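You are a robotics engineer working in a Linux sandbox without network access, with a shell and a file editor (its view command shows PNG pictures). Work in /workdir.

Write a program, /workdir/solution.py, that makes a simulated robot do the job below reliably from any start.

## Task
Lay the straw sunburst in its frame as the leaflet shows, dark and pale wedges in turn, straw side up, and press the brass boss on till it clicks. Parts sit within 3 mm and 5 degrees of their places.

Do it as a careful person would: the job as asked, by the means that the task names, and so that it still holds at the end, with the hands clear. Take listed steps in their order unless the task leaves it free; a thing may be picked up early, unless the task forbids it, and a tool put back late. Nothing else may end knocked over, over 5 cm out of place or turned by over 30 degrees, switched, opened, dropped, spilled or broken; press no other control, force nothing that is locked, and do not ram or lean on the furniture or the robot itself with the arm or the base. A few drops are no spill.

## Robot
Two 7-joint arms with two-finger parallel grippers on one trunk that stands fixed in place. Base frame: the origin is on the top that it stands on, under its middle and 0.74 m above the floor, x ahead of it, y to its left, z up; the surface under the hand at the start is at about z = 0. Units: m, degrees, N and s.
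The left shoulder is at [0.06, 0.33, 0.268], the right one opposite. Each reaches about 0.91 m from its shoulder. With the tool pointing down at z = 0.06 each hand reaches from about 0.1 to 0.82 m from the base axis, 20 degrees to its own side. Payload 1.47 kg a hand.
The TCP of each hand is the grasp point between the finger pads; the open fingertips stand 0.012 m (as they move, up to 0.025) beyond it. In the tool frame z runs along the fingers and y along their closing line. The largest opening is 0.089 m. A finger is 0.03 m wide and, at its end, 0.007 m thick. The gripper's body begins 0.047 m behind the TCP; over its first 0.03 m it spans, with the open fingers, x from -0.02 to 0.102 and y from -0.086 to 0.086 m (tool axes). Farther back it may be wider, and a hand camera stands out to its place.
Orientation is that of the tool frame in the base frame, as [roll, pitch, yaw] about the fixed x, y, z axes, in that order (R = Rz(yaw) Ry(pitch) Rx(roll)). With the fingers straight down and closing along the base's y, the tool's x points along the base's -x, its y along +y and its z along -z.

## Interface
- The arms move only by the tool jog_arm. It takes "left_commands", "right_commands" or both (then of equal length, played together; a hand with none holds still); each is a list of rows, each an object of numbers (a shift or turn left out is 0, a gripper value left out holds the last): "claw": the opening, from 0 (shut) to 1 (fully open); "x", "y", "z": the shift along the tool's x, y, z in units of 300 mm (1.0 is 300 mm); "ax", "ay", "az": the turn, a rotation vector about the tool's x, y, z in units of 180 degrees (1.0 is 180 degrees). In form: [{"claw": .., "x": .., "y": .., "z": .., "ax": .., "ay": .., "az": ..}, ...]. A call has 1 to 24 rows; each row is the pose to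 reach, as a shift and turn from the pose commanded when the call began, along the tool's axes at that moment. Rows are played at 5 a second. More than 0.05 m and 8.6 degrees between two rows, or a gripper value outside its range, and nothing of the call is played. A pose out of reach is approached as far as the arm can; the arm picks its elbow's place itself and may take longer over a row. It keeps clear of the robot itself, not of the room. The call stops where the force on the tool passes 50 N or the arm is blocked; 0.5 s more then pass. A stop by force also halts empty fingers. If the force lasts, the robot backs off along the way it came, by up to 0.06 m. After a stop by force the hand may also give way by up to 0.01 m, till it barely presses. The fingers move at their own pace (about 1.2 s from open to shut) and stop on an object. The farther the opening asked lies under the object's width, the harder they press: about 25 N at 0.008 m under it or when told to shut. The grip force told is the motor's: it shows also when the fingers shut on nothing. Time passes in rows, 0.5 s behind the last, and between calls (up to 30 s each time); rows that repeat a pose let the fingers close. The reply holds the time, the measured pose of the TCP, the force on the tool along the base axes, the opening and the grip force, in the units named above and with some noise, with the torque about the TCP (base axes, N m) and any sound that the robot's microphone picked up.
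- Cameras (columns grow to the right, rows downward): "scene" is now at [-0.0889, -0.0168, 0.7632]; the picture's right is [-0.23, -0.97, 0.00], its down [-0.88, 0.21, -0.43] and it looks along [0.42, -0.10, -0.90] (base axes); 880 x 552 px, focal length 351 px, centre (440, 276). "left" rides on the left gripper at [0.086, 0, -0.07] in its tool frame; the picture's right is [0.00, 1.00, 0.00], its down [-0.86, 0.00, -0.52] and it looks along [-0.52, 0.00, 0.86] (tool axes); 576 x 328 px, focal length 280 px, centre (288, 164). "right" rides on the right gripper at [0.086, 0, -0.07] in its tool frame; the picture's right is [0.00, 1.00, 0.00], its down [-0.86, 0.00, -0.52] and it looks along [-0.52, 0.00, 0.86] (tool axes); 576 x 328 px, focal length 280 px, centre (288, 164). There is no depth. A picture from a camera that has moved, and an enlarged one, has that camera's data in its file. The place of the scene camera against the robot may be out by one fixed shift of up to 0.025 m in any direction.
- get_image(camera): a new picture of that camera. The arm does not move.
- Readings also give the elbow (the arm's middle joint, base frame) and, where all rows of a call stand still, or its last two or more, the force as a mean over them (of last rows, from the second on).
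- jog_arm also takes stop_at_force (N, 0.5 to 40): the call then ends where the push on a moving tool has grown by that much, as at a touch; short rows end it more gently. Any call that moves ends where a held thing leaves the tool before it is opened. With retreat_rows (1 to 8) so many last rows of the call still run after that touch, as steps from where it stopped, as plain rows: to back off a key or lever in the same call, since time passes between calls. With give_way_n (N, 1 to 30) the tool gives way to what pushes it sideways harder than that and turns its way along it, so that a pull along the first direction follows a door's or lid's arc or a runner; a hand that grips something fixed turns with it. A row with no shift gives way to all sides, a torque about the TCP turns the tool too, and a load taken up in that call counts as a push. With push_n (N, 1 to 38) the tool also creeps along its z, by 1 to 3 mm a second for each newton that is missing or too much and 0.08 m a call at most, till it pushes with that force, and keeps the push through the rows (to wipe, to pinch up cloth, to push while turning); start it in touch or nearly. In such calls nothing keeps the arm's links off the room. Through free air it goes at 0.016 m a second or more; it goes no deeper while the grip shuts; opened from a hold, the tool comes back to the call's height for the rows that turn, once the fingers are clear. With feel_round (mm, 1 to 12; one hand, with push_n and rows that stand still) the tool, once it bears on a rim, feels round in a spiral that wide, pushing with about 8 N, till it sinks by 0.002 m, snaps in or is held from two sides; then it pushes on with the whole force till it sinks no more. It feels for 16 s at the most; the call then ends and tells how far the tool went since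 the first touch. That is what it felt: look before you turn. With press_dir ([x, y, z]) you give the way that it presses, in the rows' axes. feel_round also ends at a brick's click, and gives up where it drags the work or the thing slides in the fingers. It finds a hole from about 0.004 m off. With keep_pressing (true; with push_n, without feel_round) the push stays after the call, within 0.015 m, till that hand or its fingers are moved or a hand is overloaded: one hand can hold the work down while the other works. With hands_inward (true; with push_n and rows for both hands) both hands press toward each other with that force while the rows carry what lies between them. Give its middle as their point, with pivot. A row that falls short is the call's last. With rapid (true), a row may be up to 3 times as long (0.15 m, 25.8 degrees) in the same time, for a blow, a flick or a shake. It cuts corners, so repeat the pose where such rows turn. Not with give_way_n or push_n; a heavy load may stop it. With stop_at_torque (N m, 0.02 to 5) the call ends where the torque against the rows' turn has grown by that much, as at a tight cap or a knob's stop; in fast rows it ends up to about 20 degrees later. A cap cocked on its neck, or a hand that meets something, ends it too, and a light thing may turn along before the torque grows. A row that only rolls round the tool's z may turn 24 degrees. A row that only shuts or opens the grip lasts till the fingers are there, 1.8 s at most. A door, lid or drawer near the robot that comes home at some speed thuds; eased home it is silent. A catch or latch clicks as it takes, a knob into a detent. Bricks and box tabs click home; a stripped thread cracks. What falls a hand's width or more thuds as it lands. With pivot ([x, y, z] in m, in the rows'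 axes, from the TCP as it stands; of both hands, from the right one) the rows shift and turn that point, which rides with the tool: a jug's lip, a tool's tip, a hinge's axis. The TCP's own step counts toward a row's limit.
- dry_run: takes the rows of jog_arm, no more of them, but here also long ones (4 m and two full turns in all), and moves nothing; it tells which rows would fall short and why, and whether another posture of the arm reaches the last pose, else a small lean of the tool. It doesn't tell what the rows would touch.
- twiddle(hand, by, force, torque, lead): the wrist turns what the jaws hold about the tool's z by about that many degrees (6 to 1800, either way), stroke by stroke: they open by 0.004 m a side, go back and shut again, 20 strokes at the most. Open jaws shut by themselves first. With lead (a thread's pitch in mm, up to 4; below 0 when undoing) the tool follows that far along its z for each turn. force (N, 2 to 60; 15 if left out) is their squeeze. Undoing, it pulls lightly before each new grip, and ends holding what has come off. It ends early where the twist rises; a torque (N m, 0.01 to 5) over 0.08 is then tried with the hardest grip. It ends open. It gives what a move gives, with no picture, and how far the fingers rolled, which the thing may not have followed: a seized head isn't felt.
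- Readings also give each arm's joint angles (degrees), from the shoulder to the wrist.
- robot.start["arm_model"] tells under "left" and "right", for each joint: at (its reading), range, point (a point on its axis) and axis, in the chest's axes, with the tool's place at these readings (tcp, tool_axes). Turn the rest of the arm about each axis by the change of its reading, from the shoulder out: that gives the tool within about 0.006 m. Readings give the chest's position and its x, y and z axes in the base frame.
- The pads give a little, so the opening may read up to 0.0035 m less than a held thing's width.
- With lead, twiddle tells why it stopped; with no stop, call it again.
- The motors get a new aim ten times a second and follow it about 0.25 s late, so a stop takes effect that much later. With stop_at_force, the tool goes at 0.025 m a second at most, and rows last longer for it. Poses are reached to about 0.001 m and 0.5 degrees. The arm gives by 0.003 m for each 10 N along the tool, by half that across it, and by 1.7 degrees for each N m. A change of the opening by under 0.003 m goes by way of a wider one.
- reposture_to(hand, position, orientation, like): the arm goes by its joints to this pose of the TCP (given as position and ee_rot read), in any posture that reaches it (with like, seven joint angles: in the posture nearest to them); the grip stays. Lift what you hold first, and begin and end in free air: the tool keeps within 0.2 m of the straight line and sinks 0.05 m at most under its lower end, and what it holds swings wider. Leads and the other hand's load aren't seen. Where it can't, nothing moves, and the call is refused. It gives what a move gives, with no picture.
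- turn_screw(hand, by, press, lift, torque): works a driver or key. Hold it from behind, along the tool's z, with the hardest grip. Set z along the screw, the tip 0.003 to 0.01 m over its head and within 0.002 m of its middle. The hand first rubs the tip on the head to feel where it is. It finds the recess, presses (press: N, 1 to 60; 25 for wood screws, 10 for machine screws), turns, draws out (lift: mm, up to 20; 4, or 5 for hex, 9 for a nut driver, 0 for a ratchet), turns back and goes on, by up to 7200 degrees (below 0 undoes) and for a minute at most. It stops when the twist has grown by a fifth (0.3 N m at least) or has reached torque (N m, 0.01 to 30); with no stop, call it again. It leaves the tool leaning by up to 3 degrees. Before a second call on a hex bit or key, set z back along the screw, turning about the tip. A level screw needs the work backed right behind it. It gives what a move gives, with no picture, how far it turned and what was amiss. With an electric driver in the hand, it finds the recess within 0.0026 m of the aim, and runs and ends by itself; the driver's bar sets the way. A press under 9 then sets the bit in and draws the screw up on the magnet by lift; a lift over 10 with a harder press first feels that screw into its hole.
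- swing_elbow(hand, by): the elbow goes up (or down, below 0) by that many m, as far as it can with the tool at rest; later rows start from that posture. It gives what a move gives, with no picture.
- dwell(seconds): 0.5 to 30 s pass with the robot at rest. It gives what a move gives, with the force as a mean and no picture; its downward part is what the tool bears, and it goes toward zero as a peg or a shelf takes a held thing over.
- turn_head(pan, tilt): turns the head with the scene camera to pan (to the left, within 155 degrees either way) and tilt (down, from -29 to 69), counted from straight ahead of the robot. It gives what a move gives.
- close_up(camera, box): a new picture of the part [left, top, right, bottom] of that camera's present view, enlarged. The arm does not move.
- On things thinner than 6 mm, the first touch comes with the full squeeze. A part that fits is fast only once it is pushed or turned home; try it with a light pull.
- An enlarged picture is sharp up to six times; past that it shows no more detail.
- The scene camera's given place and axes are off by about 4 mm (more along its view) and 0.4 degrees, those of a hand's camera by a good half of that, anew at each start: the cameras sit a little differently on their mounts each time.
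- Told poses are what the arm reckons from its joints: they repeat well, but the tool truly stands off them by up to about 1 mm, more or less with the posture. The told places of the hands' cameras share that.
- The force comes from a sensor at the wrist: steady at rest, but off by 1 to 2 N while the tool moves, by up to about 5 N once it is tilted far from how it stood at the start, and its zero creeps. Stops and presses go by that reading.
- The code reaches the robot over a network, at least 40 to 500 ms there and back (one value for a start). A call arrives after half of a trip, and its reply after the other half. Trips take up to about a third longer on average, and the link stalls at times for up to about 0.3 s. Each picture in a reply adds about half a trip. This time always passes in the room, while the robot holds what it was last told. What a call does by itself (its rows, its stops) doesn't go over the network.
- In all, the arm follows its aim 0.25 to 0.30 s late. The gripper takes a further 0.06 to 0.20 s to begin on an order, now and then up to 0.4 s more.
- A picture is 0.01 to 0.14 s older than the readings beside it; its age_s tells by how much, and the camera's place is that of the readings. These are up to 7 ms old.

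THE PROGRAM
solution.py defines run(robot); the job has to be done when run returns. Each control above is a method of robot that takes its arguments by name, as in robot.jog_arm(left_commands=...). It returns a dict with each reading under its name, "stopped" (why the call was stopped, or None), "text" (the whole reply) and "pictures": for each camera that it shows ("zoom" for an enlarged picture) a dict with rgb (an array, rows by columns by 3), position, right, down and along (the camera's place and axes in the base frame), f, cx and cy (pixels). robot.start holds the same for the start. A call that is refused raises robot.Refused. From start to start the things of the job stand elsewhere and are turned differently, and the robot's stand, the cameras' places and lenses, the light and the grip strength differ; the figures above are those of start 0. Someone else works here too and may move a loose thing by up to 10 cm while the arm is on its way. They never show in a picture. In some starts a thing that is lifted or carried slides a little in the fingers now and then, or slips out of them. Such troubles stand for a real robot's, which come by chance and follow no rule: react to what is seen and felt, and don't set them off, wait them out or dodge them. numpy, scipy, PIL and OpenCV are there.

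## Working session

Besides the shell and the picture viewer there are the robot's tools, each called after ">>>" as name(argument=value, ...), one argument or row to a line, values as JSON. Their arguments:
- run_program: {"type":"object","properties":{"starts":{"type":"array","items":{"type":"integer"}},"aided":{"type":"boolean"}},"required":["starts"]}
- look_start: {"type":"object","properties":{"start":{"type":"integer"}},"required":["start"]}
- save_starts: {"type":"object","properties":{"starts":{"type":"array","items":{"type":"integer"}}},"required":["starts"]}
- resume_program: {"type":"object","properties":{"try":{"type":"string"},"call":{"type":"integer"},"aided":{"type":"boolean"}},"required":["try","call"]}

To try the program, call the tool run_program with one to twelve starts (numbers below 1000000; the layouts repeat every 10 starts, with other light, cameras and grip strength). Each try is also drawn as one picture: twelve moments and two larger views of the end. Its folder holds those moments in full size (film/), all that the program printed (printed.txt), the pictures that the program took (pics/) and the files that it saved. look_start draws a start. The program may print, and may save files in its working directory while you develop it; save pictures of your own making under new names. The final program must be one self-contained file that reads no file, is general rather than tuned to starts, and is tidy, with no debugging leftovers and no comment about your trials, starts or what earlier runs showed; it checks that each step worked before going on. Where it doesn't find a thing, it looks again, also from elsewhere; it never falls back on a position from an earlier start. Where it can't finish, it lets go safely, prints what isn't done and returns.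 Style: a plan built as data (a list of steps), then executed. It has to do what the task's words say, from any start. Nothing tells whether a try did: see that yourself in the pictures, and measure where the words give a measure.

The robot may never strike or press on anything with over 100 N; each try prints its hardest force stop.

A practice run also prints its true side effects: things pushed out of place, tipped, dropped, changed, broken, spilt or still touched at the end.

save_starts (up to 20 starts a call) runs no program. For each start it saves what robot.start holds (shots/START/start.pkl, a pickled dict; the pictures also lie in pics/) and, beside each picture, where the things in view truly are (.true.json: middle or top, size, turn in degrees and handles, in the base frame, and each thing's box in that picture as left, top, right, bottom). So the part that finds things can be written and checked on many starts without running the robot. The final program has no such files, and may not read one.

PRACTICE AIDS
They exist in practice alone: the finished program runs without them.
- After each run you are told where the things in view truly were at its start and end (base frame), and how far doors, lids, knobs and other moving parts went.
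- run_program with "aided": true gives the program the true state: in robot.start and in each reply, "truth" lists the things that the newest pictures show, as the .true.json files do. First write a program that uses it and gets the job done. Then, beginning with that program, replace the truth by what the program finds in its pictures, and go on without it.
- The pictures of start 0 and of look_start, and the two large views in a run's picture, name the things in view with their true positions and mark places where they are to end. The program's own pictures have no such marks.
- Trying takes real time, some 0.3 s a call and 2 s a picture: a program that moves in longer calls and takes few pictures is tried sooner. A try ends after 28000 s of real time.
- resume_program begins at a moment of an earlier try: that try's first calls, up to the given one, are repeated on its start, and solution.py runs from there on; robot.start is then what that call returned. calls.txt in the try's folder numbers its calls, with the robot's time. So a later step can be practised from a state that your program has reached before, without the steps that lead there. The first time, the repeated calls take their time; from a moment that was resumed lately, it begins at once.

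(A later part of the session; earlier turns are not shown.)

```bash
cd /workdir && ls && wc -l src/* && cat build.sh && cat src/a_head.py src/b_geom.py
```

```text
__pycache__
ba_frame.py
ba_wedge.py
build.sh
dev.py
devtail.py
exp1.py
exp2.py
exp3.py
exp4.py
exp5.py
exp6.py
exphelp.py
holds.py
kin0.py
lg.sh
lib0.py
pics
pn.py
runs
shots
solution.py
src
start0
sub.py
t1.py
t10.py
t11.py
t12.py
t13.py
t14.py
t15.py
t2.py
t3.py
t4.py
t5.py
t6.py
t7.py
t8.py
t9.py
tmp
tools.py
x1.py
   20 src/a_head.py
  287 src/b_geom.py
  232 src/c_vision.py
  208 src/d_find.py
  125 src/d_trace.py
  225 src/e_arm.py
   99 src/f_grip.py
  790 src/g_job.py
 1986 total
#!/bin/bash
# build.sh dev | final | resume STATEFILE [extra.py]
cd /workdir
if [ "$1" = final ]; then cat src/*.py | grep -v '# DEV' > solution.py; else cat src/*.py devtail.py > solution.py; fi
if [ "$1" = resume ]; then
python - "$2" >> solution.py <<'PY'
import sys,base64,zlib,pickle
b=open(sys.argv[1],'rb').read()
print(f"RESUME=pickle.loads(zlib.decompress(base64.b64decode({base64.b64encode(zlib.compress(b))!r})))")
print('resume at call',pickle.loads(b)['call'],file=sys.stderr)
PY
[ -n "$3" ] && cat "$3" >> solution.py
fi
python -m py_compile solution.py && python -m pyflakes solution.py 2>/dev/null | head
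"""Lay the straw sunburst in its frame and press the brass boss on.

The job is a list of steps (PLAN, at the end of this file) in the leaflet's order. Each part is
found in the pictures, measured again in the fingers against its cell, set down by touch and
checked afterwards. Lengths are in metres and angles in degrees unless a name says otherwise.
"""
import re
from collections import Counter
from contextlib import suppress
from dataclasses import dataclass
from functools import cache
from itertools import product, takewhile

import cv2
import numpy as np
from scipy.ndimage import map_coordinates
from scipy.optimize import least_squares
from scipy.spatial import ConvexHull
from scipy.spatial.transform import Rotation


# ---------------------------------------------------------------------------------------------
# Poses (4 x 4 matrices)
# ---------------------------------------------------------------------------------------------

def pose(x=0.0, y=0.0, z=0.0, yaw=0.0):
    """A level pose."""
    c, s = np.cos(np.radians(yaw)), np.sin(np.radians(yaw))
    return np.array([[c, -s, 0, x], [s, c, 0, y], [0, 0, 1, z], [0, 0, 0, 1.0]])


def motion(step):
    """The pose made of a shift step[:3] and a rotation vector step[3:]."""
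    result = np.eye(4)
    result[:3, :3] = Rotation.from_rotvec(step[3:], degrees=True).as_matrix()
    result[:3, 3] = step[:3]
    return result


def step_between(a, b):
    """The shift and rotation vector, along a's axes, that lead from pose a to pose b."""
    delta = inverse(a) @ b
    return np.r_[delta[:3, 3], Rotation.from_matrix(delta[:3, :3]).as_rotvec(degrees=True)]


def inverse(place):
    return np.linalg.inv(place)


def carried(place, points):
    """Points given in a pose's axes, in the outer axes."""
    return np.asarray(points) @ place[:3, :3].T + place[:3, 3]


def carried_by_each(places, points):
    places = np.asarray(places)
    return points @ places[:, :3, :3].transpose(0, 2, 1) + places[:, None, :3, 3]


def yaw_of(place):
    return np.degrees(np.arctan2(place[1, 0], place[0, 0]))


def tilt_of(place):
    return np.degrees(np.arccos(min(1.0, abs(place[2, 2]))))


def apart(a, b):
    """The level distance between two poses."""
    return np.linalg.norm(a[:2, 3] - b[:2, 3])


def wrapped(angle):
    return (angle + 180.0) % 360.0 - 180.0


def unit(vectors):
    vectors = np.asarray(vectors, float)
    return vectors / np.maximum(np.linalg.norm(vectors, axis=-1, keepdims=True), 1e-12)


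# ---------------------------------------------------------------------------------------------
# The kit: convex solids with the rough colours of their faces
# ---------------------------------------------------------------------------------------------

UNKNOWN = (np.nan,) * 3
TABLE_COLOUR, CORK_COLOUR = (100, 76, 56), (205, 165, 128)


class Solid:
    """A convex body: its corners, face planes and sharp edges.

    `paint` holds the colour of a face that looks up and that of one in the shade. A glossy face
    mirrors what lies behind it where the sine of the angle of view is less than `mirrors_under`.
    """

    def __init__(self, corners, paint=(UNKNOWN, UNKNOWN), underside=None, mirrors_under=0.0):
        self.corners, self.mirrors_under = np.asarray(corners, float), mirrors_under
        hull = ConvexHull(self.corners)
        _, first = np.unique(np.round(hull.equations, 5) + 0.0, axis=0, return_index=True)
        self.planes, self.triangles = hull.equations[first], self.corners[hull.simplices]
        self.palette = np.array([*paint, *(underside or paint)], float)
        edges = {}
        for face, neighbours in enumerate(hull.neighbors):
            for k, other in enumerate(neighbours):
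                normals = hull.equations[[face, other], :3]
                if normals[0] @ normals[1] < np.cos(np.radians(20)):
                    edges[tuple(sorted(np.delete(hull.simplices[face], k)))] = True
        self.edges = self.corners[np.array(list(edges))]

    def shades(self, places):
        """For each face, its row in the palette when the solid has a pose (or each of several)."""
        return (places[..., 2, :3] @ self.planes[:, :3].T < 0.5) + 2 * (self.planes[:, 2] < -0.3)

    def entry(self, eye, rays):
        """Where rays from an eye (in the solid's axes) enter it: distance and face."""
        slopes = rays @ self.planes[:, :3].T
        slopes[np.abs(slopes) < 1e-9] = 1e-9
        reach = -(self.planes[:, :3] @ eye + self.planes[:, 3]) / slopes
        front = np.where(slopes < 0, reach, -np.inf)
        enter, leave = front.max(1), np.where(slopes > 0, reach, np.inf).min(1)
        return np.where((enter < leave) & (enter > 0), enter, np.inf), front.argmax(1)

    def gaps(self, place, points):
        """About how far each of some points lies outside the solid when it has a pose."""
        normals = self.planes[:, :3] @ place[:3, :3].T
        return ((points - place[:3, 3]) @ normals.T + self.planes[:, 3]).max(-1)

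    @cache
    def skin(self, count):
        """Points spread evenly over the surface, and the face that each lies on."""
        a, b, c = self.triangles.transpose(1, 0, 2)
        areas, index = np.linalg.norm(np.cross(b - a, c - a), axis=1).cumsum(), np.arange(count) + 0.5
        k = np.searchsorted(areas, index / count * areas[-1])
        out, across = np.sqrt(index * 0.7549 % 1)[:, None], (index * 0.5698 % 1)[:, None]
        points = a[k] + out * (b[k] - a[k] + across * (c[k] - b[k]))
        return points, (points @ self.planes[:, :3].T + self.planes[:, 3]).argmax(1)

    def lying_on(self, down, centre):
        """The axes of the solid as it lies on the face that looks some way: z is up, the origin under a centre."""
        face = self.planes[(self.planes[:, :3] @ down).argmax()]
        up = -face[:3]
        ahead = unit((1, 0, 0) - up[0] * up)
        axes = np.eye(4)
        axes[:3] = np.c_[ahead, np.cross(up, ahead), up, centre + up * (face[:3] @ centre + face[3])]
        return axes


def prism(outline, low, high, *paints):
    return Solid([(x, y, z) for z in (low, high) for x, y in outline], *paints)


def rectangle(x0, x1, y0, y1):
    return np.array([(x0, y0), (x1, y0), (x1, y1), (x0, y1)])


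def circle(radius, count=24):
    angles = np.arange(count) * 2 * np.pi / count
    return radius * np.c_[np.cos(angles), np.sin(angles)]


def dotted(outline, spacing):
    """Points all round an outline."""
    sides = np.roll(outline, -1, axis=0) - outline
    counts = np.ceil(np.linalg.norm(sides, axis=1) / spacing).astype(int)
    return np.vstack([corner + np.outer(np.arange(count) / count, side)
                      for corner, side, count in zip(outline, sides, counts)])


def stacked(points, *heights):
    """Copies of level points at some heights."""
    return np.vstack([np.c_[points, np.full(len(points), z)] for z in heights])


def whole(solids, place=np.eye(4)):
    """A scene, a list of (solid, pose), in which all solids share one pose."""
    return [(solid, place) for solid in solids]


def moved(scene, place):
    return [(solid, place @ local) for solid, local in scene]


def room_for(points, scene):
    """How far a set of points (or each of several sets) stays off a scene."""
    return np.min([solid.gaps(place, points).min(-1) for solid, place in scene], axis=0)


# The frame's axes: origin on the table under the hub, x across the frame and away from the robot.
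HALF_X, HALF_Y, RIM_WIDTH = 0.085, 0.130, 0.012
FLOOR, RIB_TOP, RIM_TOP, HUB_TOP, PIN_TOP = 0.009, 0.0128, 0.018, 0.028, 0.036
HUB_RADIUS = 0.0213
BOSS_RADIUS, BOSS_WALL, BOSS_HEIGHT = 0.027, 0.010, 0.017

# The ribs part the long sides into five and the short sides into three. Cell k lies between ribs
# k and k + 1, counted to the left from the middle of the far side; even cells take pale wedges.
RIB_ENDS = np.array([(HALF_X, HALF_Y * k / 5) for k in (-1, 1, 3, 5)]
                    + [(HALF_X / 3, HALF_Y), (-HALF_X / 3, HALF_Y)]
                    + [(-HALF_X, HALF_Y * k / 5) for k in (5, 3)])
RIB_ENDS = np.vstack([RIB_ENDS, -RIB_ENDS])


def frame_solids():
    wood, plywood, brass = ((118, 70, 42), (62, 35, 18)), ((225, 190, 150), (62, 35, 18)), ((125, 90, 15),) * 2
    out_x, out_y = HALF_X + RIM_WIDTH, HALF_Y + RIM_WIDTH
    solids = [prism(rectangle(-HALF_X, HALF_X, -HALF_Y, HALF_Y), 0, FLOOR, plywood),
              prism(circle(HUB_RADIUS), FLOOR, HUB_TOP, wood),
              prism(circle(0.004, 8), HUB_TOP, PIN_TOP)]
    for s in (1, -1):
        solids += [prism(s * rectangle(HALF_X, out_x, -out_y, out_y), 0, RIM_TOP, wood),
                   prism(s * rectangle(-HALF_X, HALF_X, HALF_Y, out_y), 0, RIM_TOP, wood)]
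        solids += [prism(s * rectangle(0.090, 0.122, y - 0.014, y + 0.014), 0, 0.023)
                   for y in (-0.088, 0.088)]
    section = [(-0.001, FLOOR), (0.001, FLOOR), (-0.001, FLOOR + 0.002), (0.001, FLOOR + 0.002),
               (0.0, FLOOR + 0.0035)]
    for end in RIB_ENDS:
        along = unit(end)
        across = np.array([-along[1], along[0]])
        solids.append(Solid([(*(point + across * y), z) for point in (along * HUB_RADIUS, end)
                             for y, z in section], brass))
    return solids


class Shape:
    """The wedge of one cell. Its origin is under its centre of mass, x toward its wide end.

    `lies` are the axes that it has lying straw side up, upside down and on either long side.
    """

    RIB_GAP, RIM_GAP, TIP_RADIUS = 0.0015, 0.0006, 0.0225
    CORK_INSET, CORK_THICKNESS = 0.0006, 0.0012

    def __init__(self, cell):
        first, second = RIB_ENDS[cell], RIB_ENDS[(cell + 1) % 16]
        right, left, rim = unit(first), unit(second), unit(second - first)
        middle = unit(right + left)
        outward = np.array([rim[1], -rim[0]])
        lines = [((right[1], -right[0]), -self.RIB_GAP), (outward, outward @ first - self.RIM_GAP),
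                 ((-left[1], left[0]), -self.RIB_GAP), (-middle, -self.TIP_RADIUS)]
        corners, cork = (np.array([np.linalg.solve([a, b], [far_a - inset, far_b - inset])
                                   for (a, far_a), (b, far_b) in zip(lines[-1:] + lines, lines)])
                         for inset in (0.0, self.CORK_INSET))
        moments = cv2.moments(corners.astype(np.float32) * 1000)
        centre = np.array([moments["m10"], moments["m01"]]) / moments["m00"] / 1000
        self.seat = pose(*centre, FLOOR, np.degrees(np.arctan2(middle[1], middle[0])))
        self.outline, cork = (carried(inverse(self.seat), stacked(points, 0))[:, :2] for points in (corners, cork))
        self.taper = 2 * np.tan(np.arccos(right @ middle))
        self.pale = cell % 2 == 0
        self.height = 0.018 if self.pale else 0.010
        self.finger_height = 0.0115 if self.pale else 0.0045
        straw = ((125, 195, 190), (30, 85, 80)) if self.pale else ((12, 72, 86), (6, 25, 30))
        self.solid = Solid(np.vstack([stacked(cork, 0), stacked(self.outline, self.CORK_THICKNESS, self.height)]),
                           straw, (CORK_COLOUR, (110, 80, 55)), mirrors_under=0.1)
        self.lies = [self.solid.lying_on(down, np.array([0, 0, self.height / 2]))
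                     for down in ((0, 0, -1), (0, 0, 1), (-0.3, -1, 0), (-0.3, 1, 0))]
        self.name = f"{'pale' if self.pale else 'dark'} wedge {cell}"  # DEV


class Boss:
    """The brass boss: a low dome on a short cylinder, whose wall mirrors what lies round it."""

    outline, height, finger_height, lies = circle(BOSS_RADIUS), BOSS_WALL, 0.0025, [np.eye(4)]
    name = "brass boss"  # DEV
    solid = Solid([(x, y, z) for radius, z in ((BOSS_RADIUS, 0), (BOSS_RADIUS, BOSS_WALL), (0.020, 0.0135),
                                               (0.008, BOSS_HEIGHT)) for x, y in circle(radius, 36)],
                  ((170, 125, 10), (65, 65, 18)))


UPRIGHT, UPSIDE_DOWN = 0, 1
BOSS = Boss()
FRAME_SOLIDS = frame_solids()
SHAPES = [Shape(cell) for cell in range(8)]

# The leaflet leans back from its front edge, whose middle is its origin; the wall is behind it.
LEAFLET_HALF = 0.21
LEAFLET = Solid([(x, y, z) for x, z in ((0, 0), (0.147, 0.265), (0.193, 0)) for y in (-LEAFLET_HALF, LEAFLET_HALF)],
                ((195, 190, 175),) * 2)
WALL = prism(rectangle(0.21, 0.5, -1.5, 1.5), 0, 1.0)


def shape_for(cell):
    """Opposite cells take wedges of the same shape."""
    return SHAPES[cell % 8]


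def seat_of(cell):
    """The pose, in the frame's axes, of the wedge that lies in a cell."""
    return pose(yaw=180.0 * (cell // 8)) @ shape_for(cell).seat


def lie_of(shape, place):
    """Which of a shape's lies a pose is nearest to."""
    return int(np.argmax([(place @ lie)[2, 2] for lie in shape.lies]))


def tip_length(opening):
    """How far the fingertips stand beyond the TCP: the fingers swing on parallel links."""
    return np.sqrt(0.055 ** 2 - (0.0355 - (0.089 - opening) / 2) ** 2) - 0.030


def finger_solids(opening):
    """Both fingers with a little margin, in the tool's axes."""
    tip, inner = tip_length(opening), opening / 2 - 0.001
    levels = [(tip + 0.001, 0.0165, 0.010), (tip - 0.020, 0.0175, 0.017), (tip - 0.065, 0.020, 0.032)]
    return [Solid([(x, s * y, z) for z, half, thick in levels for x in (-half, half)
                   for y in (inner, inner + thick)]) for s in (1, -1)]
```

```bash
cd /workdir && cat src/g_job.py
```

```text
# ---------------------------------------------------------------------------------------------
# The job
# ---------------------------------------------------------------------------------------------

HUB = "hub"                 # the boss's place, as a cell's number is a wedge's
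LOOK_RISE = 0.07            # a part is looked at from this far above its grip
CARRY_HEIGHT = 0.042        # of a carried part's underside: just over the hub's pin
RELEASE = 0.005             # the fingers open by this much to let go
HEAD_VIEWS = ((0, 64), (-15, 58), (15, 58), (-30, 64), (30, 64))
SEARCH_PLACES = [pose(x, y) for y in (-0.62, -0.42, -0.14, 0.14, 0.38) for x in (0.20, 0.48)]
SPARE_PLACES = [pose(x, y) for x in np.arange(0.14, 0.55, 0.02) for y in np.arange(-0.62, 0.39, 0.02)]
MEETING_PLACES = [pose(x, y, 0.16) for y in (0.08, 0.02, 0.14) for x in (0.34, 0.39)]


@dataclass
class Hold:
    """A part in a hand: the lie that it is to be put down in, its pose in the tool's axes, and the opening."""
    arm: Arm
    shape: object
    lie: int
    held: np.ndarray
    opening: float

    @property
    def place(self):
        return self.arm.tool @ self.held

    @property
    def bottom(self):
        return carried(self.place, self.shape.solid.corners)[:, 2].min()

    @property
    def points(self):
        return np.vstack([hand_points(self.opening), part_points(self.shape, self.held)])

    def tool_for(self, place):
        return place @ inverse(self.held)


@dataclass
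class Choice:
    """How a part is to be taken."""
    arm: Arm
    grip: Grip
    tool: np.ndarray
    opening: float
    cost: float

    @property
    def view(self):
        return backed(self.tool, LOOK_RISE)

    @property
    def in_view(self):
        away = step_between(self.arm.tool, self.view)
        return np.linalg.norm(away[:3]) < 0.025 and np.linalg.norm(away[3:]) < 20


class Job:
    """What is known of the table, and the steps that work on it."""

    def __init__(self, robot):
        self.robot = robot
        self.arms = [Arm(robot, "right"), Arm(robot, "left")]
        self.frame = self.leaflet = self.hold = None
        self.frame_in_scene = None      # the frame's pose as the scene camera has it
        self.loose = []                 # sightings of the parts that lie on the table
        self.lead = None                # where the part in work was last, if it has gone astray
        self.laid = {}                  # by cell, each laid wedge's pose in the frame's axes
        self.boss_on = False

    # -- What stands where

    def obstacles(self):
        """The tall things that the hands have to keep off."""
        scene = POLE + [(ARM_FOOT, arm.base) for arm in self.arms]
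        if self.leaflet is not None:
            scene += [(LEAFLET, self.leaflet), (WALL, pose(*self.leaflet[:2, 3]))]
        return scene

    def panel(self):
        """The frame with the wedges laid so far, in the frame's axes."""
        return whole(FRAME_SOLIDS) + [(shape_for(cell).solid, place) for cell, place in self.laid.items()]

    def low_things(self, arm, but=None):
        return moved(self.panel(), arm.frame) + [(part.shape.solid, part.place) for part in self.loose if part is not but]

    def hand_room(self, tool, opening, around):
        """How far the hand stays off the tall things, and its body off the table and what lies around."""
        local = hand_points(opening)
        body = carried(tool, local[local[:, 2] < -0.04])
        low = min(body[:, 2].min(), room_for(body, around)) if body[:, 2].min() < 0.06 else np.inf
        return min(low, room_for(carried(tool, local), self.obstacles()))

    def over_frame(self, point, margin=0.0):
        x, y, _ = carried(inverse(self.frame), point)
        return abs(x) < HALF_X + RIM_WIDTH + margin and abs(y) < HALF_Y + RIM_WIDTH + margin

    def on_open_table(self, point):
        """Whether a point is on the table, beside the frame and within a hand's reach."""
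        near = any(apart(pose(*point), arm.base) < 0.8 for arm in self.arms)
        return near and point[0] > -0.12 and not self.over_frame(point)

    def spare_places(self, arm, near):
        """Places close by where an arm could grip a part with ease, if nothing lay there."""
        return [spot for spot in SPARE_PLACES if 0.25 < apart(spot, arm.base) < 0.7 and apart(spot, near) < 0.35
                and not self.over_frame(spot[:3, 3], 0.03)]

    def seat_for(self, cell, arm, held, frame):
        """The pose that a part is to have. The boss is round, so it is turned to suit the arm."""
        if cell == HUB:
            return pose(*frame[:2, 3], frame[2, 3] + HUB_TOP, arm.bearing(frame) - yaw_of(inverse(held)))
        return frame @ seat_of(cell)

    def left_at(self, shape, place):
        """Remember where a part was left. Unless it lies plainly on the table, it will have to be traced."""
        if place[2, 2] > 0.98 and place[2, 3] < 0.005 and self.on_open_table(place[:3, 3]):
            self.lead = None
            self.loose.append(Sighting(shape, pose(*place[:2, 3], 0.0, yaw_of(place)), 0.003))
        else:
            self.lead = place

    # -- Getting about

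    def way_to(self, arm, goal, opening=None):
        """The poses that take a hand, with what it may hold, to a goal; or None."""
        laden = self.hold and self.hold.arm is arm
        points = self.hold.points if laden else hand_points(max(arm.opening, opening or 0.0))
        return arm.route(goal, points, self.obstacles())

    def can_travel(self, arm, goal, *onward):
        way = self.way_to(arm, goal)
        return way is not None and arm.can_follow(way + list(onward), None)

    def travel(self, arm, goal, opening=None):
        way = self.way_to(arm, goal, opening)
        if way is None:
            raise Trouble(f"the {arm.side} hand has no clear way")
        if self.hold and self.hold.arm is arm: dev_drop(self, arm, way)  # DEV
        arm.move(way, opening, pace=0.03 if self.hold else 0.045)

    def straighten(self, arm, parked=False):
        """Bring an arm to a plain posture."""
        if not arm.parked:
            try:
                self.travel(arm, arm.base @ arm.REST)
            except Trouble:
                arm.move([at_height(arm.tool, arm.REST[2, 3])])
        arm.rest(parked)

    def park(self, but=None):
        """Swing the arms out to their sides."""
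        for arm in reversed(self.arms):
            if arm is not but and not arm.parked:
                self.straighten(arm, parked=True)

    def use(self, arm):
        self.park(but=arm)
        if arm.parked or arm.askew:
            self.straighten(arm)

    def arms_for(self, place):
        """Both arms, the better one for a place first. The right one is nearer the frame."""
        return sorted(self.arms, key=lambda arm: apart(arm.base, place) - 0.12 * arm.sign)

    # -- Looking

    def scene_picture(self):
        return Picture(self.robot.get_image(camera="scene")["pictures"]["scene"])

    def overviews(self):
        """Pictures of the whole table from all three cameras, with the arms out of the way."""
        self.park()
        picture = self.scene_picture()
        picture.camera = self.frame @ inverse(self.frame_in_scene) @ picture.camera
        yield picture
        for arm in self.arms:
            yield arm.look()

    def look_at(self, place, height=0.20, twists=(0, 90, -90, 135, -135)):
        """A picture of a place from the better hand's camera."""
        arm = self.arms_for(place)[0]
        self.use(arm)
        distance = np.clip(apart(arm.base, place), 0.26, 0.68)
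        for back, aside, twist in product((0.0, 0.05, 0.10, 0.15), (0, 20, -20, 40, -40), twists):
            view = arm.base @ pose(yaw=arm.bearing(place) + aside) @ hand_at(distance - back, 0, height, twist)
            if (arm.may_reach(view) and room_for(carried(view, hand_points(FULL_OPENING)), self.obstacles()) > 0.025
                    and self.can_travel(arm, view)):
                self.travel(arm, view, FULL_OPENING)
                return arm.look()
        raise Trouble("a place can't be looked at")

    def look_round(self, place):
        """Pictures of a place from three sides."""
        side, pictures = 1 if self.arms_for(place)[0].twist(self.arms_for(place)[0].tool) < 0 else -1, []
        for twist in (90 * side, 0, -90 * side):
            with suppress(Trouble):
                pictures.append(self.look_at(place, 0.14, (twist, twist + 30, twist - 30)))
        return pictures or [self.look_at(place)]

    def note(self, picture):
        """Bring the list of loose parts up to date with a picture; returns the parts in it."""
        fixed = [(LEAFLET, self.leaflet)] + moved(self.panel(), self.frame)
        found = [part for shapes in (SHAPES, [BOSS]) for part in find_parts(picture, shapes, fixed, self.on_open_table)]
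        kept = [old for old in self.loose if not is_gone(picture, old, fixed)
                and not any(new.overlaps(old) and new.doubt < max(old.doubt, 0.0012) for new in found)]
        self.loose = kept + [new for new in found if not any(new.overlaps(old) for old in kept)]
        dev_stock(self, picture, found)  # DEV
        return found

    def search(self):
        """More and more pictures of the table."""
        yield from self.overviews()
        doubtful = sorted((part for part in self.loose if part.doubt > 0.0012), key=lambda part: -part.doubt)
        for place in SEARCH_PLACES + [part.place for part in doubtful]:
            with suppress(Trouble):
                yield self.look_at(place)

    def track_down(self, shape, lead, known):
        """A stray part near some place, or None. With `known`, the loose parts are taken to be where they were seen."""
        pictures, arm = self.look_round(lead), self.arms_for(lead)[0]
        scene = self.low_things(arm) if known else moved(self.panel(), arm.frame)
        dev_case(self, pictures, shape, lead, arm)  # DEV
        place = trace(pictures, shape, lead, scene)
        self.lead = place
        if place is None:
            return None
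        part = Sighting(shape, place, 0.001, stray=True)
        self.loose = [other for other in self.loose if not part.overlaps(other) or place[2, 3] > 0.008]
        return part

    def find(self, shape):
        """A part of some shape: the stray, if there is one, or else a loose one, searched for if need be."""
        if self.lead is not None and (stray := self.track_down(shape, self.lead, known=True)):
            return stray
        pictures = self.search()
        while not any(part.shape is shape for part in self.loose) and (picture := next(pictures, None)):
            self.note(picture)
        if parts := [part for part in self.loose if part.shape is shape]:
            return min(parts, key=lambda part: part.doubt)
        for lead in [self.frame] + SEARCH_PLACES:
            with suppress(Trouble):
                if stray := self.track_down(shape, lead, known=False):
                    return stray
        raise Impasse("the part isn't to be seen")

    def inspect(self, picture, part):
        """Measure a part in a picture from close by, wherever near its old place it is now."""
        found = self.note(picture)
        guesses = [(new.place, 0.55) for new in found if new.shape is part.shape and apart(new.place, part.place) < 0.15]
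        if not any(new.overlaps(part) and new.doubt < 0.0015 for new in found):
            guesses.append((part.place, 0.8))
        for guess, needed in sorted(guesses, key=lambda guess: apart(guess[0], part.place)):
            fit = fit_pose([picture], whole([part.shape.solid]), guess, moved(self.panel(), self.frame))
            dev('fit', fit.support, fit.count, mm(step_between(guess, fit.place)))  # DEV
            if fit.support > needed and fit.count > 15:
                seen = Sighting(part.shape, fit.place, 0.0005)
                self.loose = [other for other in self.loose if not other.overlaps(seen)] + [seen]
                return seen
        self.loose = [other for other in self.loose if other is not part]
        raise Trouble("it isn't where it was")

    def frame_in(self, picture, arm, rest):
        """The frame's pose as one picture of a hand camera shows it."""
        fit = fit_pose([picture], self.panel(), arm.frame, rest, (0.002, 0.002, 0.001, 0.05, 0.05, 0.5), (4, 3, 2))
        dev('frame', fit.support, fit.count, mm(step_between(arm.frame, fit.place)))  # DEV
        return fit.place if fit.support > 0.45 and fit.count > 60 and apart(fit.place, arm.frame) < 0.003 else arm.frame

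    def measure_hold(self):
        """Measure how the part lies in the fingers; returns the frame's pose in the same picture."""
        hold, arm = self.hold, self.hold.arm
        self.check_hold()
        picture, panel = arm.look(), moved(self.panel(), arm.frame)
        guess, body = hold.place, whole([hold.shape.solid])
        if hold.shape is BOSS:
            spread = (0.003, 0.001, 0.003, 0.2, 1.0, 1e-3)
        else:
            spread = (0.003, 0.001, 0.001, 0.2, 0.8, 3.0)
            guess = guess @ pose(x=(hold.opening - arm.opening) / hold.shape.taper)
        fit = fit_pose([picture], body, guess, panel, spread)
        if fit.support < 0.75:
            slides = [motion([x, 0, z, 0, pitch, 0]) for x in (0, 0.003, -0.003, 0.007, -0.007)
                      for z, pitch in ((0, 0), (-0.003, 0), (0, 6), (0, -6))]
            others = [fit_pose([picture], body, guess @ slide, panel, spread) for slide in slides]
            fit = max([fit] + [other for other in others if other.support > fit.support + 0.12
                               and step_between(guess, other.place)[2] < 0.001], key=lambda fit: fit.support)
        dev('held', fit.support, fit.count, mm(step_between(hold.place, fit.place)), 'tilt', tilt_of(fit.place), 'op', arm.opening * 1e3)  # DEV
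        if fit.support < 0.55:
            raise Trouble("it can't be made out in the fingers")
        hold.held, hold.opening = inverse(arm.tool) @ fit.place, arm.opening
        return self.frame_in(picture, arm, [(hold.shape.solid, fit.place)])

    # -- Taking a part

    def choices(self, arm, part, cell, purpose, tried):
        """The grips that an arm may have room and reach for, best first."""
        around, panel, choices = self.low_things(arm, but=part), moved(self.panel(), arm.frame), []
        for grip in grips_for(part.shape, lie_of(part.shape, part.place), purpose):
            tool = part.place @ grip.tool
            ends = [tool, self.seat_for(cell, arm, grip.held, arm.frame) @ grip.tool] if purpose == LAY else [tool]
            crowded = any(apart(tool, other.base) < 0.2 for other in self.arms if other is not arm)
            if crowded or not all(arm.may_reach(end) for end in ends):
                continue
            hand = self.hand_room(tool, grip.span + 0.012, around)
            if hand < 0.006 or carried(tool, finger_points(grip.span))[:, 2].min() < 0.0005:
                continue
< truncated lines 309-478 >
...hold else giver
            free.set_opening(min(max(free.opening, span) + 0.016, FULL_OPENING))
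            free.move([backed(free.tool, 0.07)], pace=0.012)
            self.straighten(free, parked=True)

    def set_aside(self):
        """Put the held part down on a free patch of the table, turned so that it can be gripped from either end."""
        hold, arm = self.hold, self.hold.arm
        lying = inverse(hold.held @ hold.shape.lies[hold.lie])
        spots = np.array([pose(*spot[:2, 3], 0, arm.bearing(spot) + twist - yaw_of(lying)) @ lying
                          for spot in self.spare_places(arm, arm.tool) for twist in (65, -65, 115, -115)])
        points = np.vstack([finger_points(hold.opening + 0.02)[::12], part_points(hold.shape, hold.held)[::2]])
        things = self.low_things(arm)
        room = np.minimum(room_for(carried_by_each(spots, points) * (1, 1, 0) + (0, 0, 0.004), things),
                          room_for(carried_by_each(spots, hand_points(hold.opening)[::3]), self.obstacles()) - 0.01)
        merit = np.minimum(room, 0.035) - 0.04 * np.linalg.norm(spots[:, :2, 3] - arm.tool[:2, 3], axis=1)
        for tool in spots[np.argsort(-merit)[:40]]:
            above = at_height(tool, max(arm.tool[2, 3], tool[2, 3] + CARRY_HEIGHT))
            if self.hand_room(tool, hold.opening, things) > 0.008 and self.can_travel(arm, above, tool):
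                dev('aside', mm(step_between(np.eye(4), tool @ hold.held)))  # DEV
                self.travel(arm, above)
                arm.move([raised(tool, 0.02)], pace=0.02)
                return self.put_down()
        raise Trouble("there is no room to put it down")

    # -- Letting go

    def release(self):
        """Let go and rise clear; returns where the part was left."""
        hold, arm = self.hold, self.hold.arm
        self.hold, self.lead = None, hold.place
        arm.set_opening(min(max(arm.opening, hold.opening) + RELEASE, FULL_OPENING))
        arm.move([raised(arm.tool, 0.024)], pace=0.006)
        arm.move([raised(arm.tool, 0.035)], FULL_OPENING, pace=0.012)
        return self.lead

    def put_down(self):
        """Lower the held part where it is till it bears, and let go."""
        hold, arm = self.hold, self.hold.arm
        left = arm.feel_down(raised(arm.tool, -hold.bottom - 0.004), pace=0.002)
        dev('put down', left * 1e3 - 4)  # DEV
        self.check_hold()
        self.left_at(hold.shape, self.release())

    def let_go(self):
        """Set a held part aside, if there is one, and get the hands clear of the table."""
        if self.hold:
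            hold, arm = self.hold, self.hold.arm
            arm.set_opening(0.0)
            with suppress(Trouble):
                self.check_hold()
                arm.move([raised(arm.tool, max(CARRY_HEIGHT - hold.bottom, 0.0))], pace=0.01)
                self.set_aside()
            if self.hold and self.holds_on():
                self.put_down()
            elif self.hold:
                dev('fallen', mm(step_between(np.eye(4), hold.place)))  # DEV
                self.hold, self.lead = None, hold.place
        for arm in self.arms:
            if arm.tool[2, 3] < 0.09:
                arm.move([at_height(arm.tool, 0.09)], pace=0.015)

    def retry(self, name, attempt, times=14):
        """Repeat an attempt till it tells that it is done."""
        for _ in range(times):
            try:
                self.let_go()
                if attempt():
                    return
            except Trouble as trouble:
                print(f"{name}: {trouble}.")
                dev('TROUBLE', trouble)  # DEV
        raise Impasse("all attempts failed")

    # -- Laying a part

    def bring(self, part, cell, tried):
        """Bring a part over its place; tells whether it is there, or has only been put where it is easier to take."""
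        dev('part', part.shape.name, mm(step_between(np.eye(4), part.place)), part.doubt * 1e3)  # DEV
        part, choice = self.approach(part, cell, tried)
        if not choice:
            self.drag(part)
            return False
        arm, grip = choice.arm, choice.grip
        tried.append(grip)
        self.take(part, choice)
        if grip.purpose == LAY:
            self.travel(arm, self.hold.tool_for(at_height(self.seat_for(cell, arm, grip.held, arm.frame), CARRY_HEIGHT)))
            return True
        if grip.purpose == TURN_OVER:
            self.turn_over()
        self.set_aside()
        return False

    def line_up(self, cell, frame, height, outward=0.0):
        """The tool's pose that holds the part at some height over its seat."""
        hold = self.hold
        seat = self.seat_for(cell, hold.arm, hold.held, frame) @ pose(x=outward)
        return hold.tool_for(raised(seat, height))

    def seat_wedge(self, cell):
        """Lower the held wedge past the hub and the rim into its cell."""
        hold, arm = self.hold, self.hold.arm
        over_hub, over_rim = HUB_TOP - FLOOR + 0.004, RIM_TOP - FLOOR + 0.004
        for nudge in (-0.0003, -0.0010, 0.0003):
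            frame = self.measure_hold()
            seated = self.line_up(cell, frame, 0.0)
            if tilt_of(seated) > 6 or finger_room(seated, hold.opening + 0.003, moved(self.panel(), frame)) < -0.0005:
                raise Trouble("it has slid too far in the fingers")
            arm.settle(self.line_up(cell, frame, over_hub, 0.0012))
            left = arm.feel_down(self.line_up(cell, frame, over_rim, 0.0012), pace=0.002)
            if left < 0.002:
                for _ in range(3):
                    frame = self.measure_hold()
                    target = self.line_up(cell, frame, over_rim, nudge)
                    step = step_between(arm.tool, target)
                    arm.settle(target)
                    if np.linalg.norm(step[:2]) < 0.0025 and np.linalg.norm(step[3:]) < 1.5:
                        break
                left = arm.feel_down(self.line_up(cell, frame, -0.003, nudge)) - 0.003
            else:
                left += over_rim
            dev('down', left * 1e3, mm(step_between(self.line_up(cell, frame, 0, nudge), arm.tool)), arm.read('joint angles'))  # DEV
            if left < 0.002:
                return
            arm.move([self.line_up(cell, frame, over_hub + 0.004, 0.0006)], pace=0.005)
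        raise Trouble("it doesn't go down into its cell")

    def accept(self, cell, place, frame):
        """Tell whether a wedge at some pose lies in its cell, and if so, count it as laid."""
        corners = shape_for(cell).solid.corners
        off = carried(inverse(frame @ seat_of(cell)) @ place, corners) - corners
        dev('off seat', cell, np.abs(off).max(0) * 1e3)  # DEV
        if (np.abs(off) > (0.0025, 0.002, 0.0015)).any():
            return False
        self.laid[cell], self.lead = inverse(frame) @ place, None
        return True

    def check_wedge(self, cell, arm):
        """Look whether the wedge that was just let go lies in its cell."""
        picture, body = arm.look(), whole([shape_for(cell).solid])
        frame = self.frame_in(picture, arm, moved(body, arm.frame @ seat_of(cell)))
        fit = fit_pose([picture], body, frame @ seat_of(cell), moved(self.panel(), frame),
                       (0.003, 0.003, 1e-6, 1e-3, 1e-3, 3.0), (5, 3, 2))
        dev('seated', cell, fit.support, fit.count, mm(step_between(frame @ seat_of(cell), fit.place)))  # DEV
        return fit.support > 0.65 and fit.count > 20 and self.accept(cell, fit.place, frame)

    def seat_boss(self):
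        """Lower the held boss onto the hub's pin."""
        hold, arm = self.hold, self.hold.arm
        for each in self.arms:
            each.clicked = False
        for _ in range(3):
            for _ in range(2):
                frame = self.measure_hold()
                arm.settle(self.line_up(HUB, frame, PIN_TOP - HUB_TOP + 0.003))
            left = arm.feel_down(self.line_up(HUB, frame, 0.0))
            dev('boss down', left * 1e3)  # DEV
            if left > 0.003:
                arm.play([arm.tool] * 10, push_n=8, feel_round=2)
                dev('felt', arm.reading['stopped'], mm(step_between(self.line_up(HUB, frame, 0.0), arm.tool)))  # DEV
            frame = self.measure_hold()
            dev('boss at', mm(step_between(frame, hold.place)))  # DEV
            if hold.place[2, 3] - frame[2, 3] < HUB_TOP + 0.004 and apart(hold.place, frame) < 0.003:
                return
            arm.move([raised(arm.tool, 0.006)], pace=0.003)
        raise Trouble("it doesn't go onto the pin")

    # -- The plan's steps

    def survey(self):
        """Find the frame and the leaflet."""
        self.park()
        for pan, tilt in HEAD_VIEWS:
            self.robot.turn_head(pan=pan, tilt=tilt)
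            picture = self.scene_picture()
            self.frame_in_scene = find_frame(picture, lift=0.03)
            if self.frame_in_scene is not None:
                picture.camera = raised(picture.camera, -self.frame_in_scene[2, 3])
                leaflet = find_leaflet(picture)
                if leaflet is not None:
                    self.frame, self.leaflet = at_height(self.frame_in_scene, 0.0), at_height(leaflet, 0.0)
                    return
        raise Impasse("the frame or the leaflet isn't to be seen")

    def sight_in(self, index):
        """Look at the frame from all round with one hand, which also tells how its camera truly sits."""
        arm = self.arms[index]
        self.use(arm)
        for extra in (0.0, 0.03, 0.06):
            pictures, frame = [], None
            for twist, aside, height in ((-135, 0, 0.15), (-45, 0.03, 0.10), (45, -0.03, 0.10), (135, 0, 0.10)):
                centre = pose(*(self.frame if frame is None else frame)[:2, 3], 0, arm.bearing(self.frame) + twist)
                self.travel(arm, centre @ hand_at(0.03, aside, height + extra, 0), FULL_OPENING)
                pictures.append(arm.look())
                frame = find_frame(pictures[-1]) if frame is None else frame
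            if frame is not None:
                fit, mount = calibrate(pictures, whole(FRAME_SOLIDS), frame, np.eye(4))
                dev('calibrated', arm.side, fit.support, fit.count, mm(step_between(np.eye(4), fit.place)), mm(step_between(np.eye(4), mount)))  # DEV
                if fit.support > 0.6:
                    arm.frame, arm.mount = fit.place, mount
                    self.leaflet = fit.place @ inverse(self.frame) @ self.leaflet
                    self.frame = fit.place
                    return
        raise Impasse(f"the {arm.side} hand's camera can't make out the frame")

    def take_stock(self):
        for picture in self.overviews():
            self.note(picture)

    def lay(self, cell):
        tried = []

        def attempt():
            part = self.find(shape_for(cell))
            if part.stray and self.accept(cell, part.place, self.arms_for(part.place)[0].frame):
                return True
            if not self.bring(part, cell, tried):
                return False
            arm = self.hold.arm
            self.seat_wedge(cell)
            self.release()
            return self.check_wedge(cell, arm)

        dev('=====', cell)  # DEV
        self.retry(f"The wedge for cell {cell}", attempt)

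    def check_panel(self):
        """Look whether each cell still shows straw all over; one that doesn't is laid again."""
        pictures, frame = self.look_round(self.frame), self.arms_for(self.frame)[0].frame
        panel = moved(self.panel(), frame)
        shares = {cell: straw_share(pictures, shape_for(cell), frame @ place, panel) for cell, place in self.laid.items()}
        dev('shares', np.array(list(shares.values())))  # DEV
        for cell in [cell for cell, share in shares.items() if share < 0.85]:
            self.lead = frame @ self.laid.pop(cell)
            self.lay(cell)

    def set_boss(self):
        """Put the boss on the hub's pin."""
        tried = []

        def attempt():
            part = self.find(BOSS)
            on_pin = part.stray and np.linalg.norm(part.place[:3, 3] - raised(self.frame, HUB_TOP)[:3, 3]) < 0.002
            if not on_pin:
                if not self.bring(part, HUB, tried):
                    return False
                self.seat_boss()
                self.release()
            self.lead, self.boss_on = None, True
            return True

        dev('===== boss')  # DEV
        self.retry("The boss", attempt)

    def press_boss(self):
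        """Press on the boss with shut fingers till it clicks. If it doesn't, it is put on anew."""
        def attempt():
            if not self.boss_on:
                self.set_boss()
            arm = self.arms_for(self.frame)[0]
            self.use(arm)
            home = hand_at(*arm.frame[:2, 3], HUB_TOP + BOSS_HEIGHT + tip_length(0.0), arm.bearing(arm.frame))
            self.travel(arm, raised(home, 0.04))
            arm.set_opening(0.0)
            arm.move([raised(home, 0.012)], pace=0.01)
            left = arm.feel_down(raised(home, -0.003)) - 0.003
            for force in (15, 25, 38) if left > -0.002 else ():
                arm.play([arm.tool] * 10, push_n=force)
                dev('press', force, left * 1e3, mm(step_between(home, arm.tool)), [a.clicked for a in self.arms])  # DEV
                if any(each.clicked for each in self.arms) and arm.tool[2, 3] - home[2, 3] < 0.001:
                    arm.move([raised(home, 0.04)], pace=0.01)
                    return True
            self.lead, self.boss_on = raised(self.frame, HUB_TOP), False
            raise Trouble("it hasn't clicked")

        self.retry("The boss", attempt, times=3)

    def clear_hands(self):
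        self.let_go()
        self.park()


# The leaflet's steps 2 to 5: the dark wedges first, then the pale ones between them.
LEAFLET_STEPS = ((1, 15, 13, 11), (7, 9, 3, 5), (2, 0, 14, 12), (4, 6, 8, 10))

PLAN = [("find the frame and the leaflet", Job.survey),
        ("sight in the left hand", Job.sight_in, 1),
        ("sight in the right hand", Job.sight_in, 0),
        ("find the parts", Job.take_stock),
        *[(f"lay the {'dark' if cell % 2 else 'pale'} wedge of cell {cell}", Job.lay, cell)
          for cells in LEAFLET_STEPS for cell in cells],
        ("check the panel", Job.check_panel),
        ("put the boss on", Job.set_boss),
        ("press the boss till it clicks", Job.press_boss),
        ("clear the hands", Job.clear_hands)]


def run(robot):
    robot = Spy(robot)  # DEV
    job = Job(robot)
    for index, (_, step, *arguments) in enumerate(PLAN):
        if dev_step(job, index): continue  # DEV
        try:
            step(job, *arguments)
        except (Trouble, Impasse) as trouble:
            with suppress(Trouble):
                job.clear_hands()
            dev_time()  # DEV
            print(f"Stopped: {trouble}. Not done: {'; '.join(name for name, *_ in PLAN[index:])}.")
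            return
    dev_time()  # DEV
    print("The sunburst is laid and the boss has clicked home.")
```

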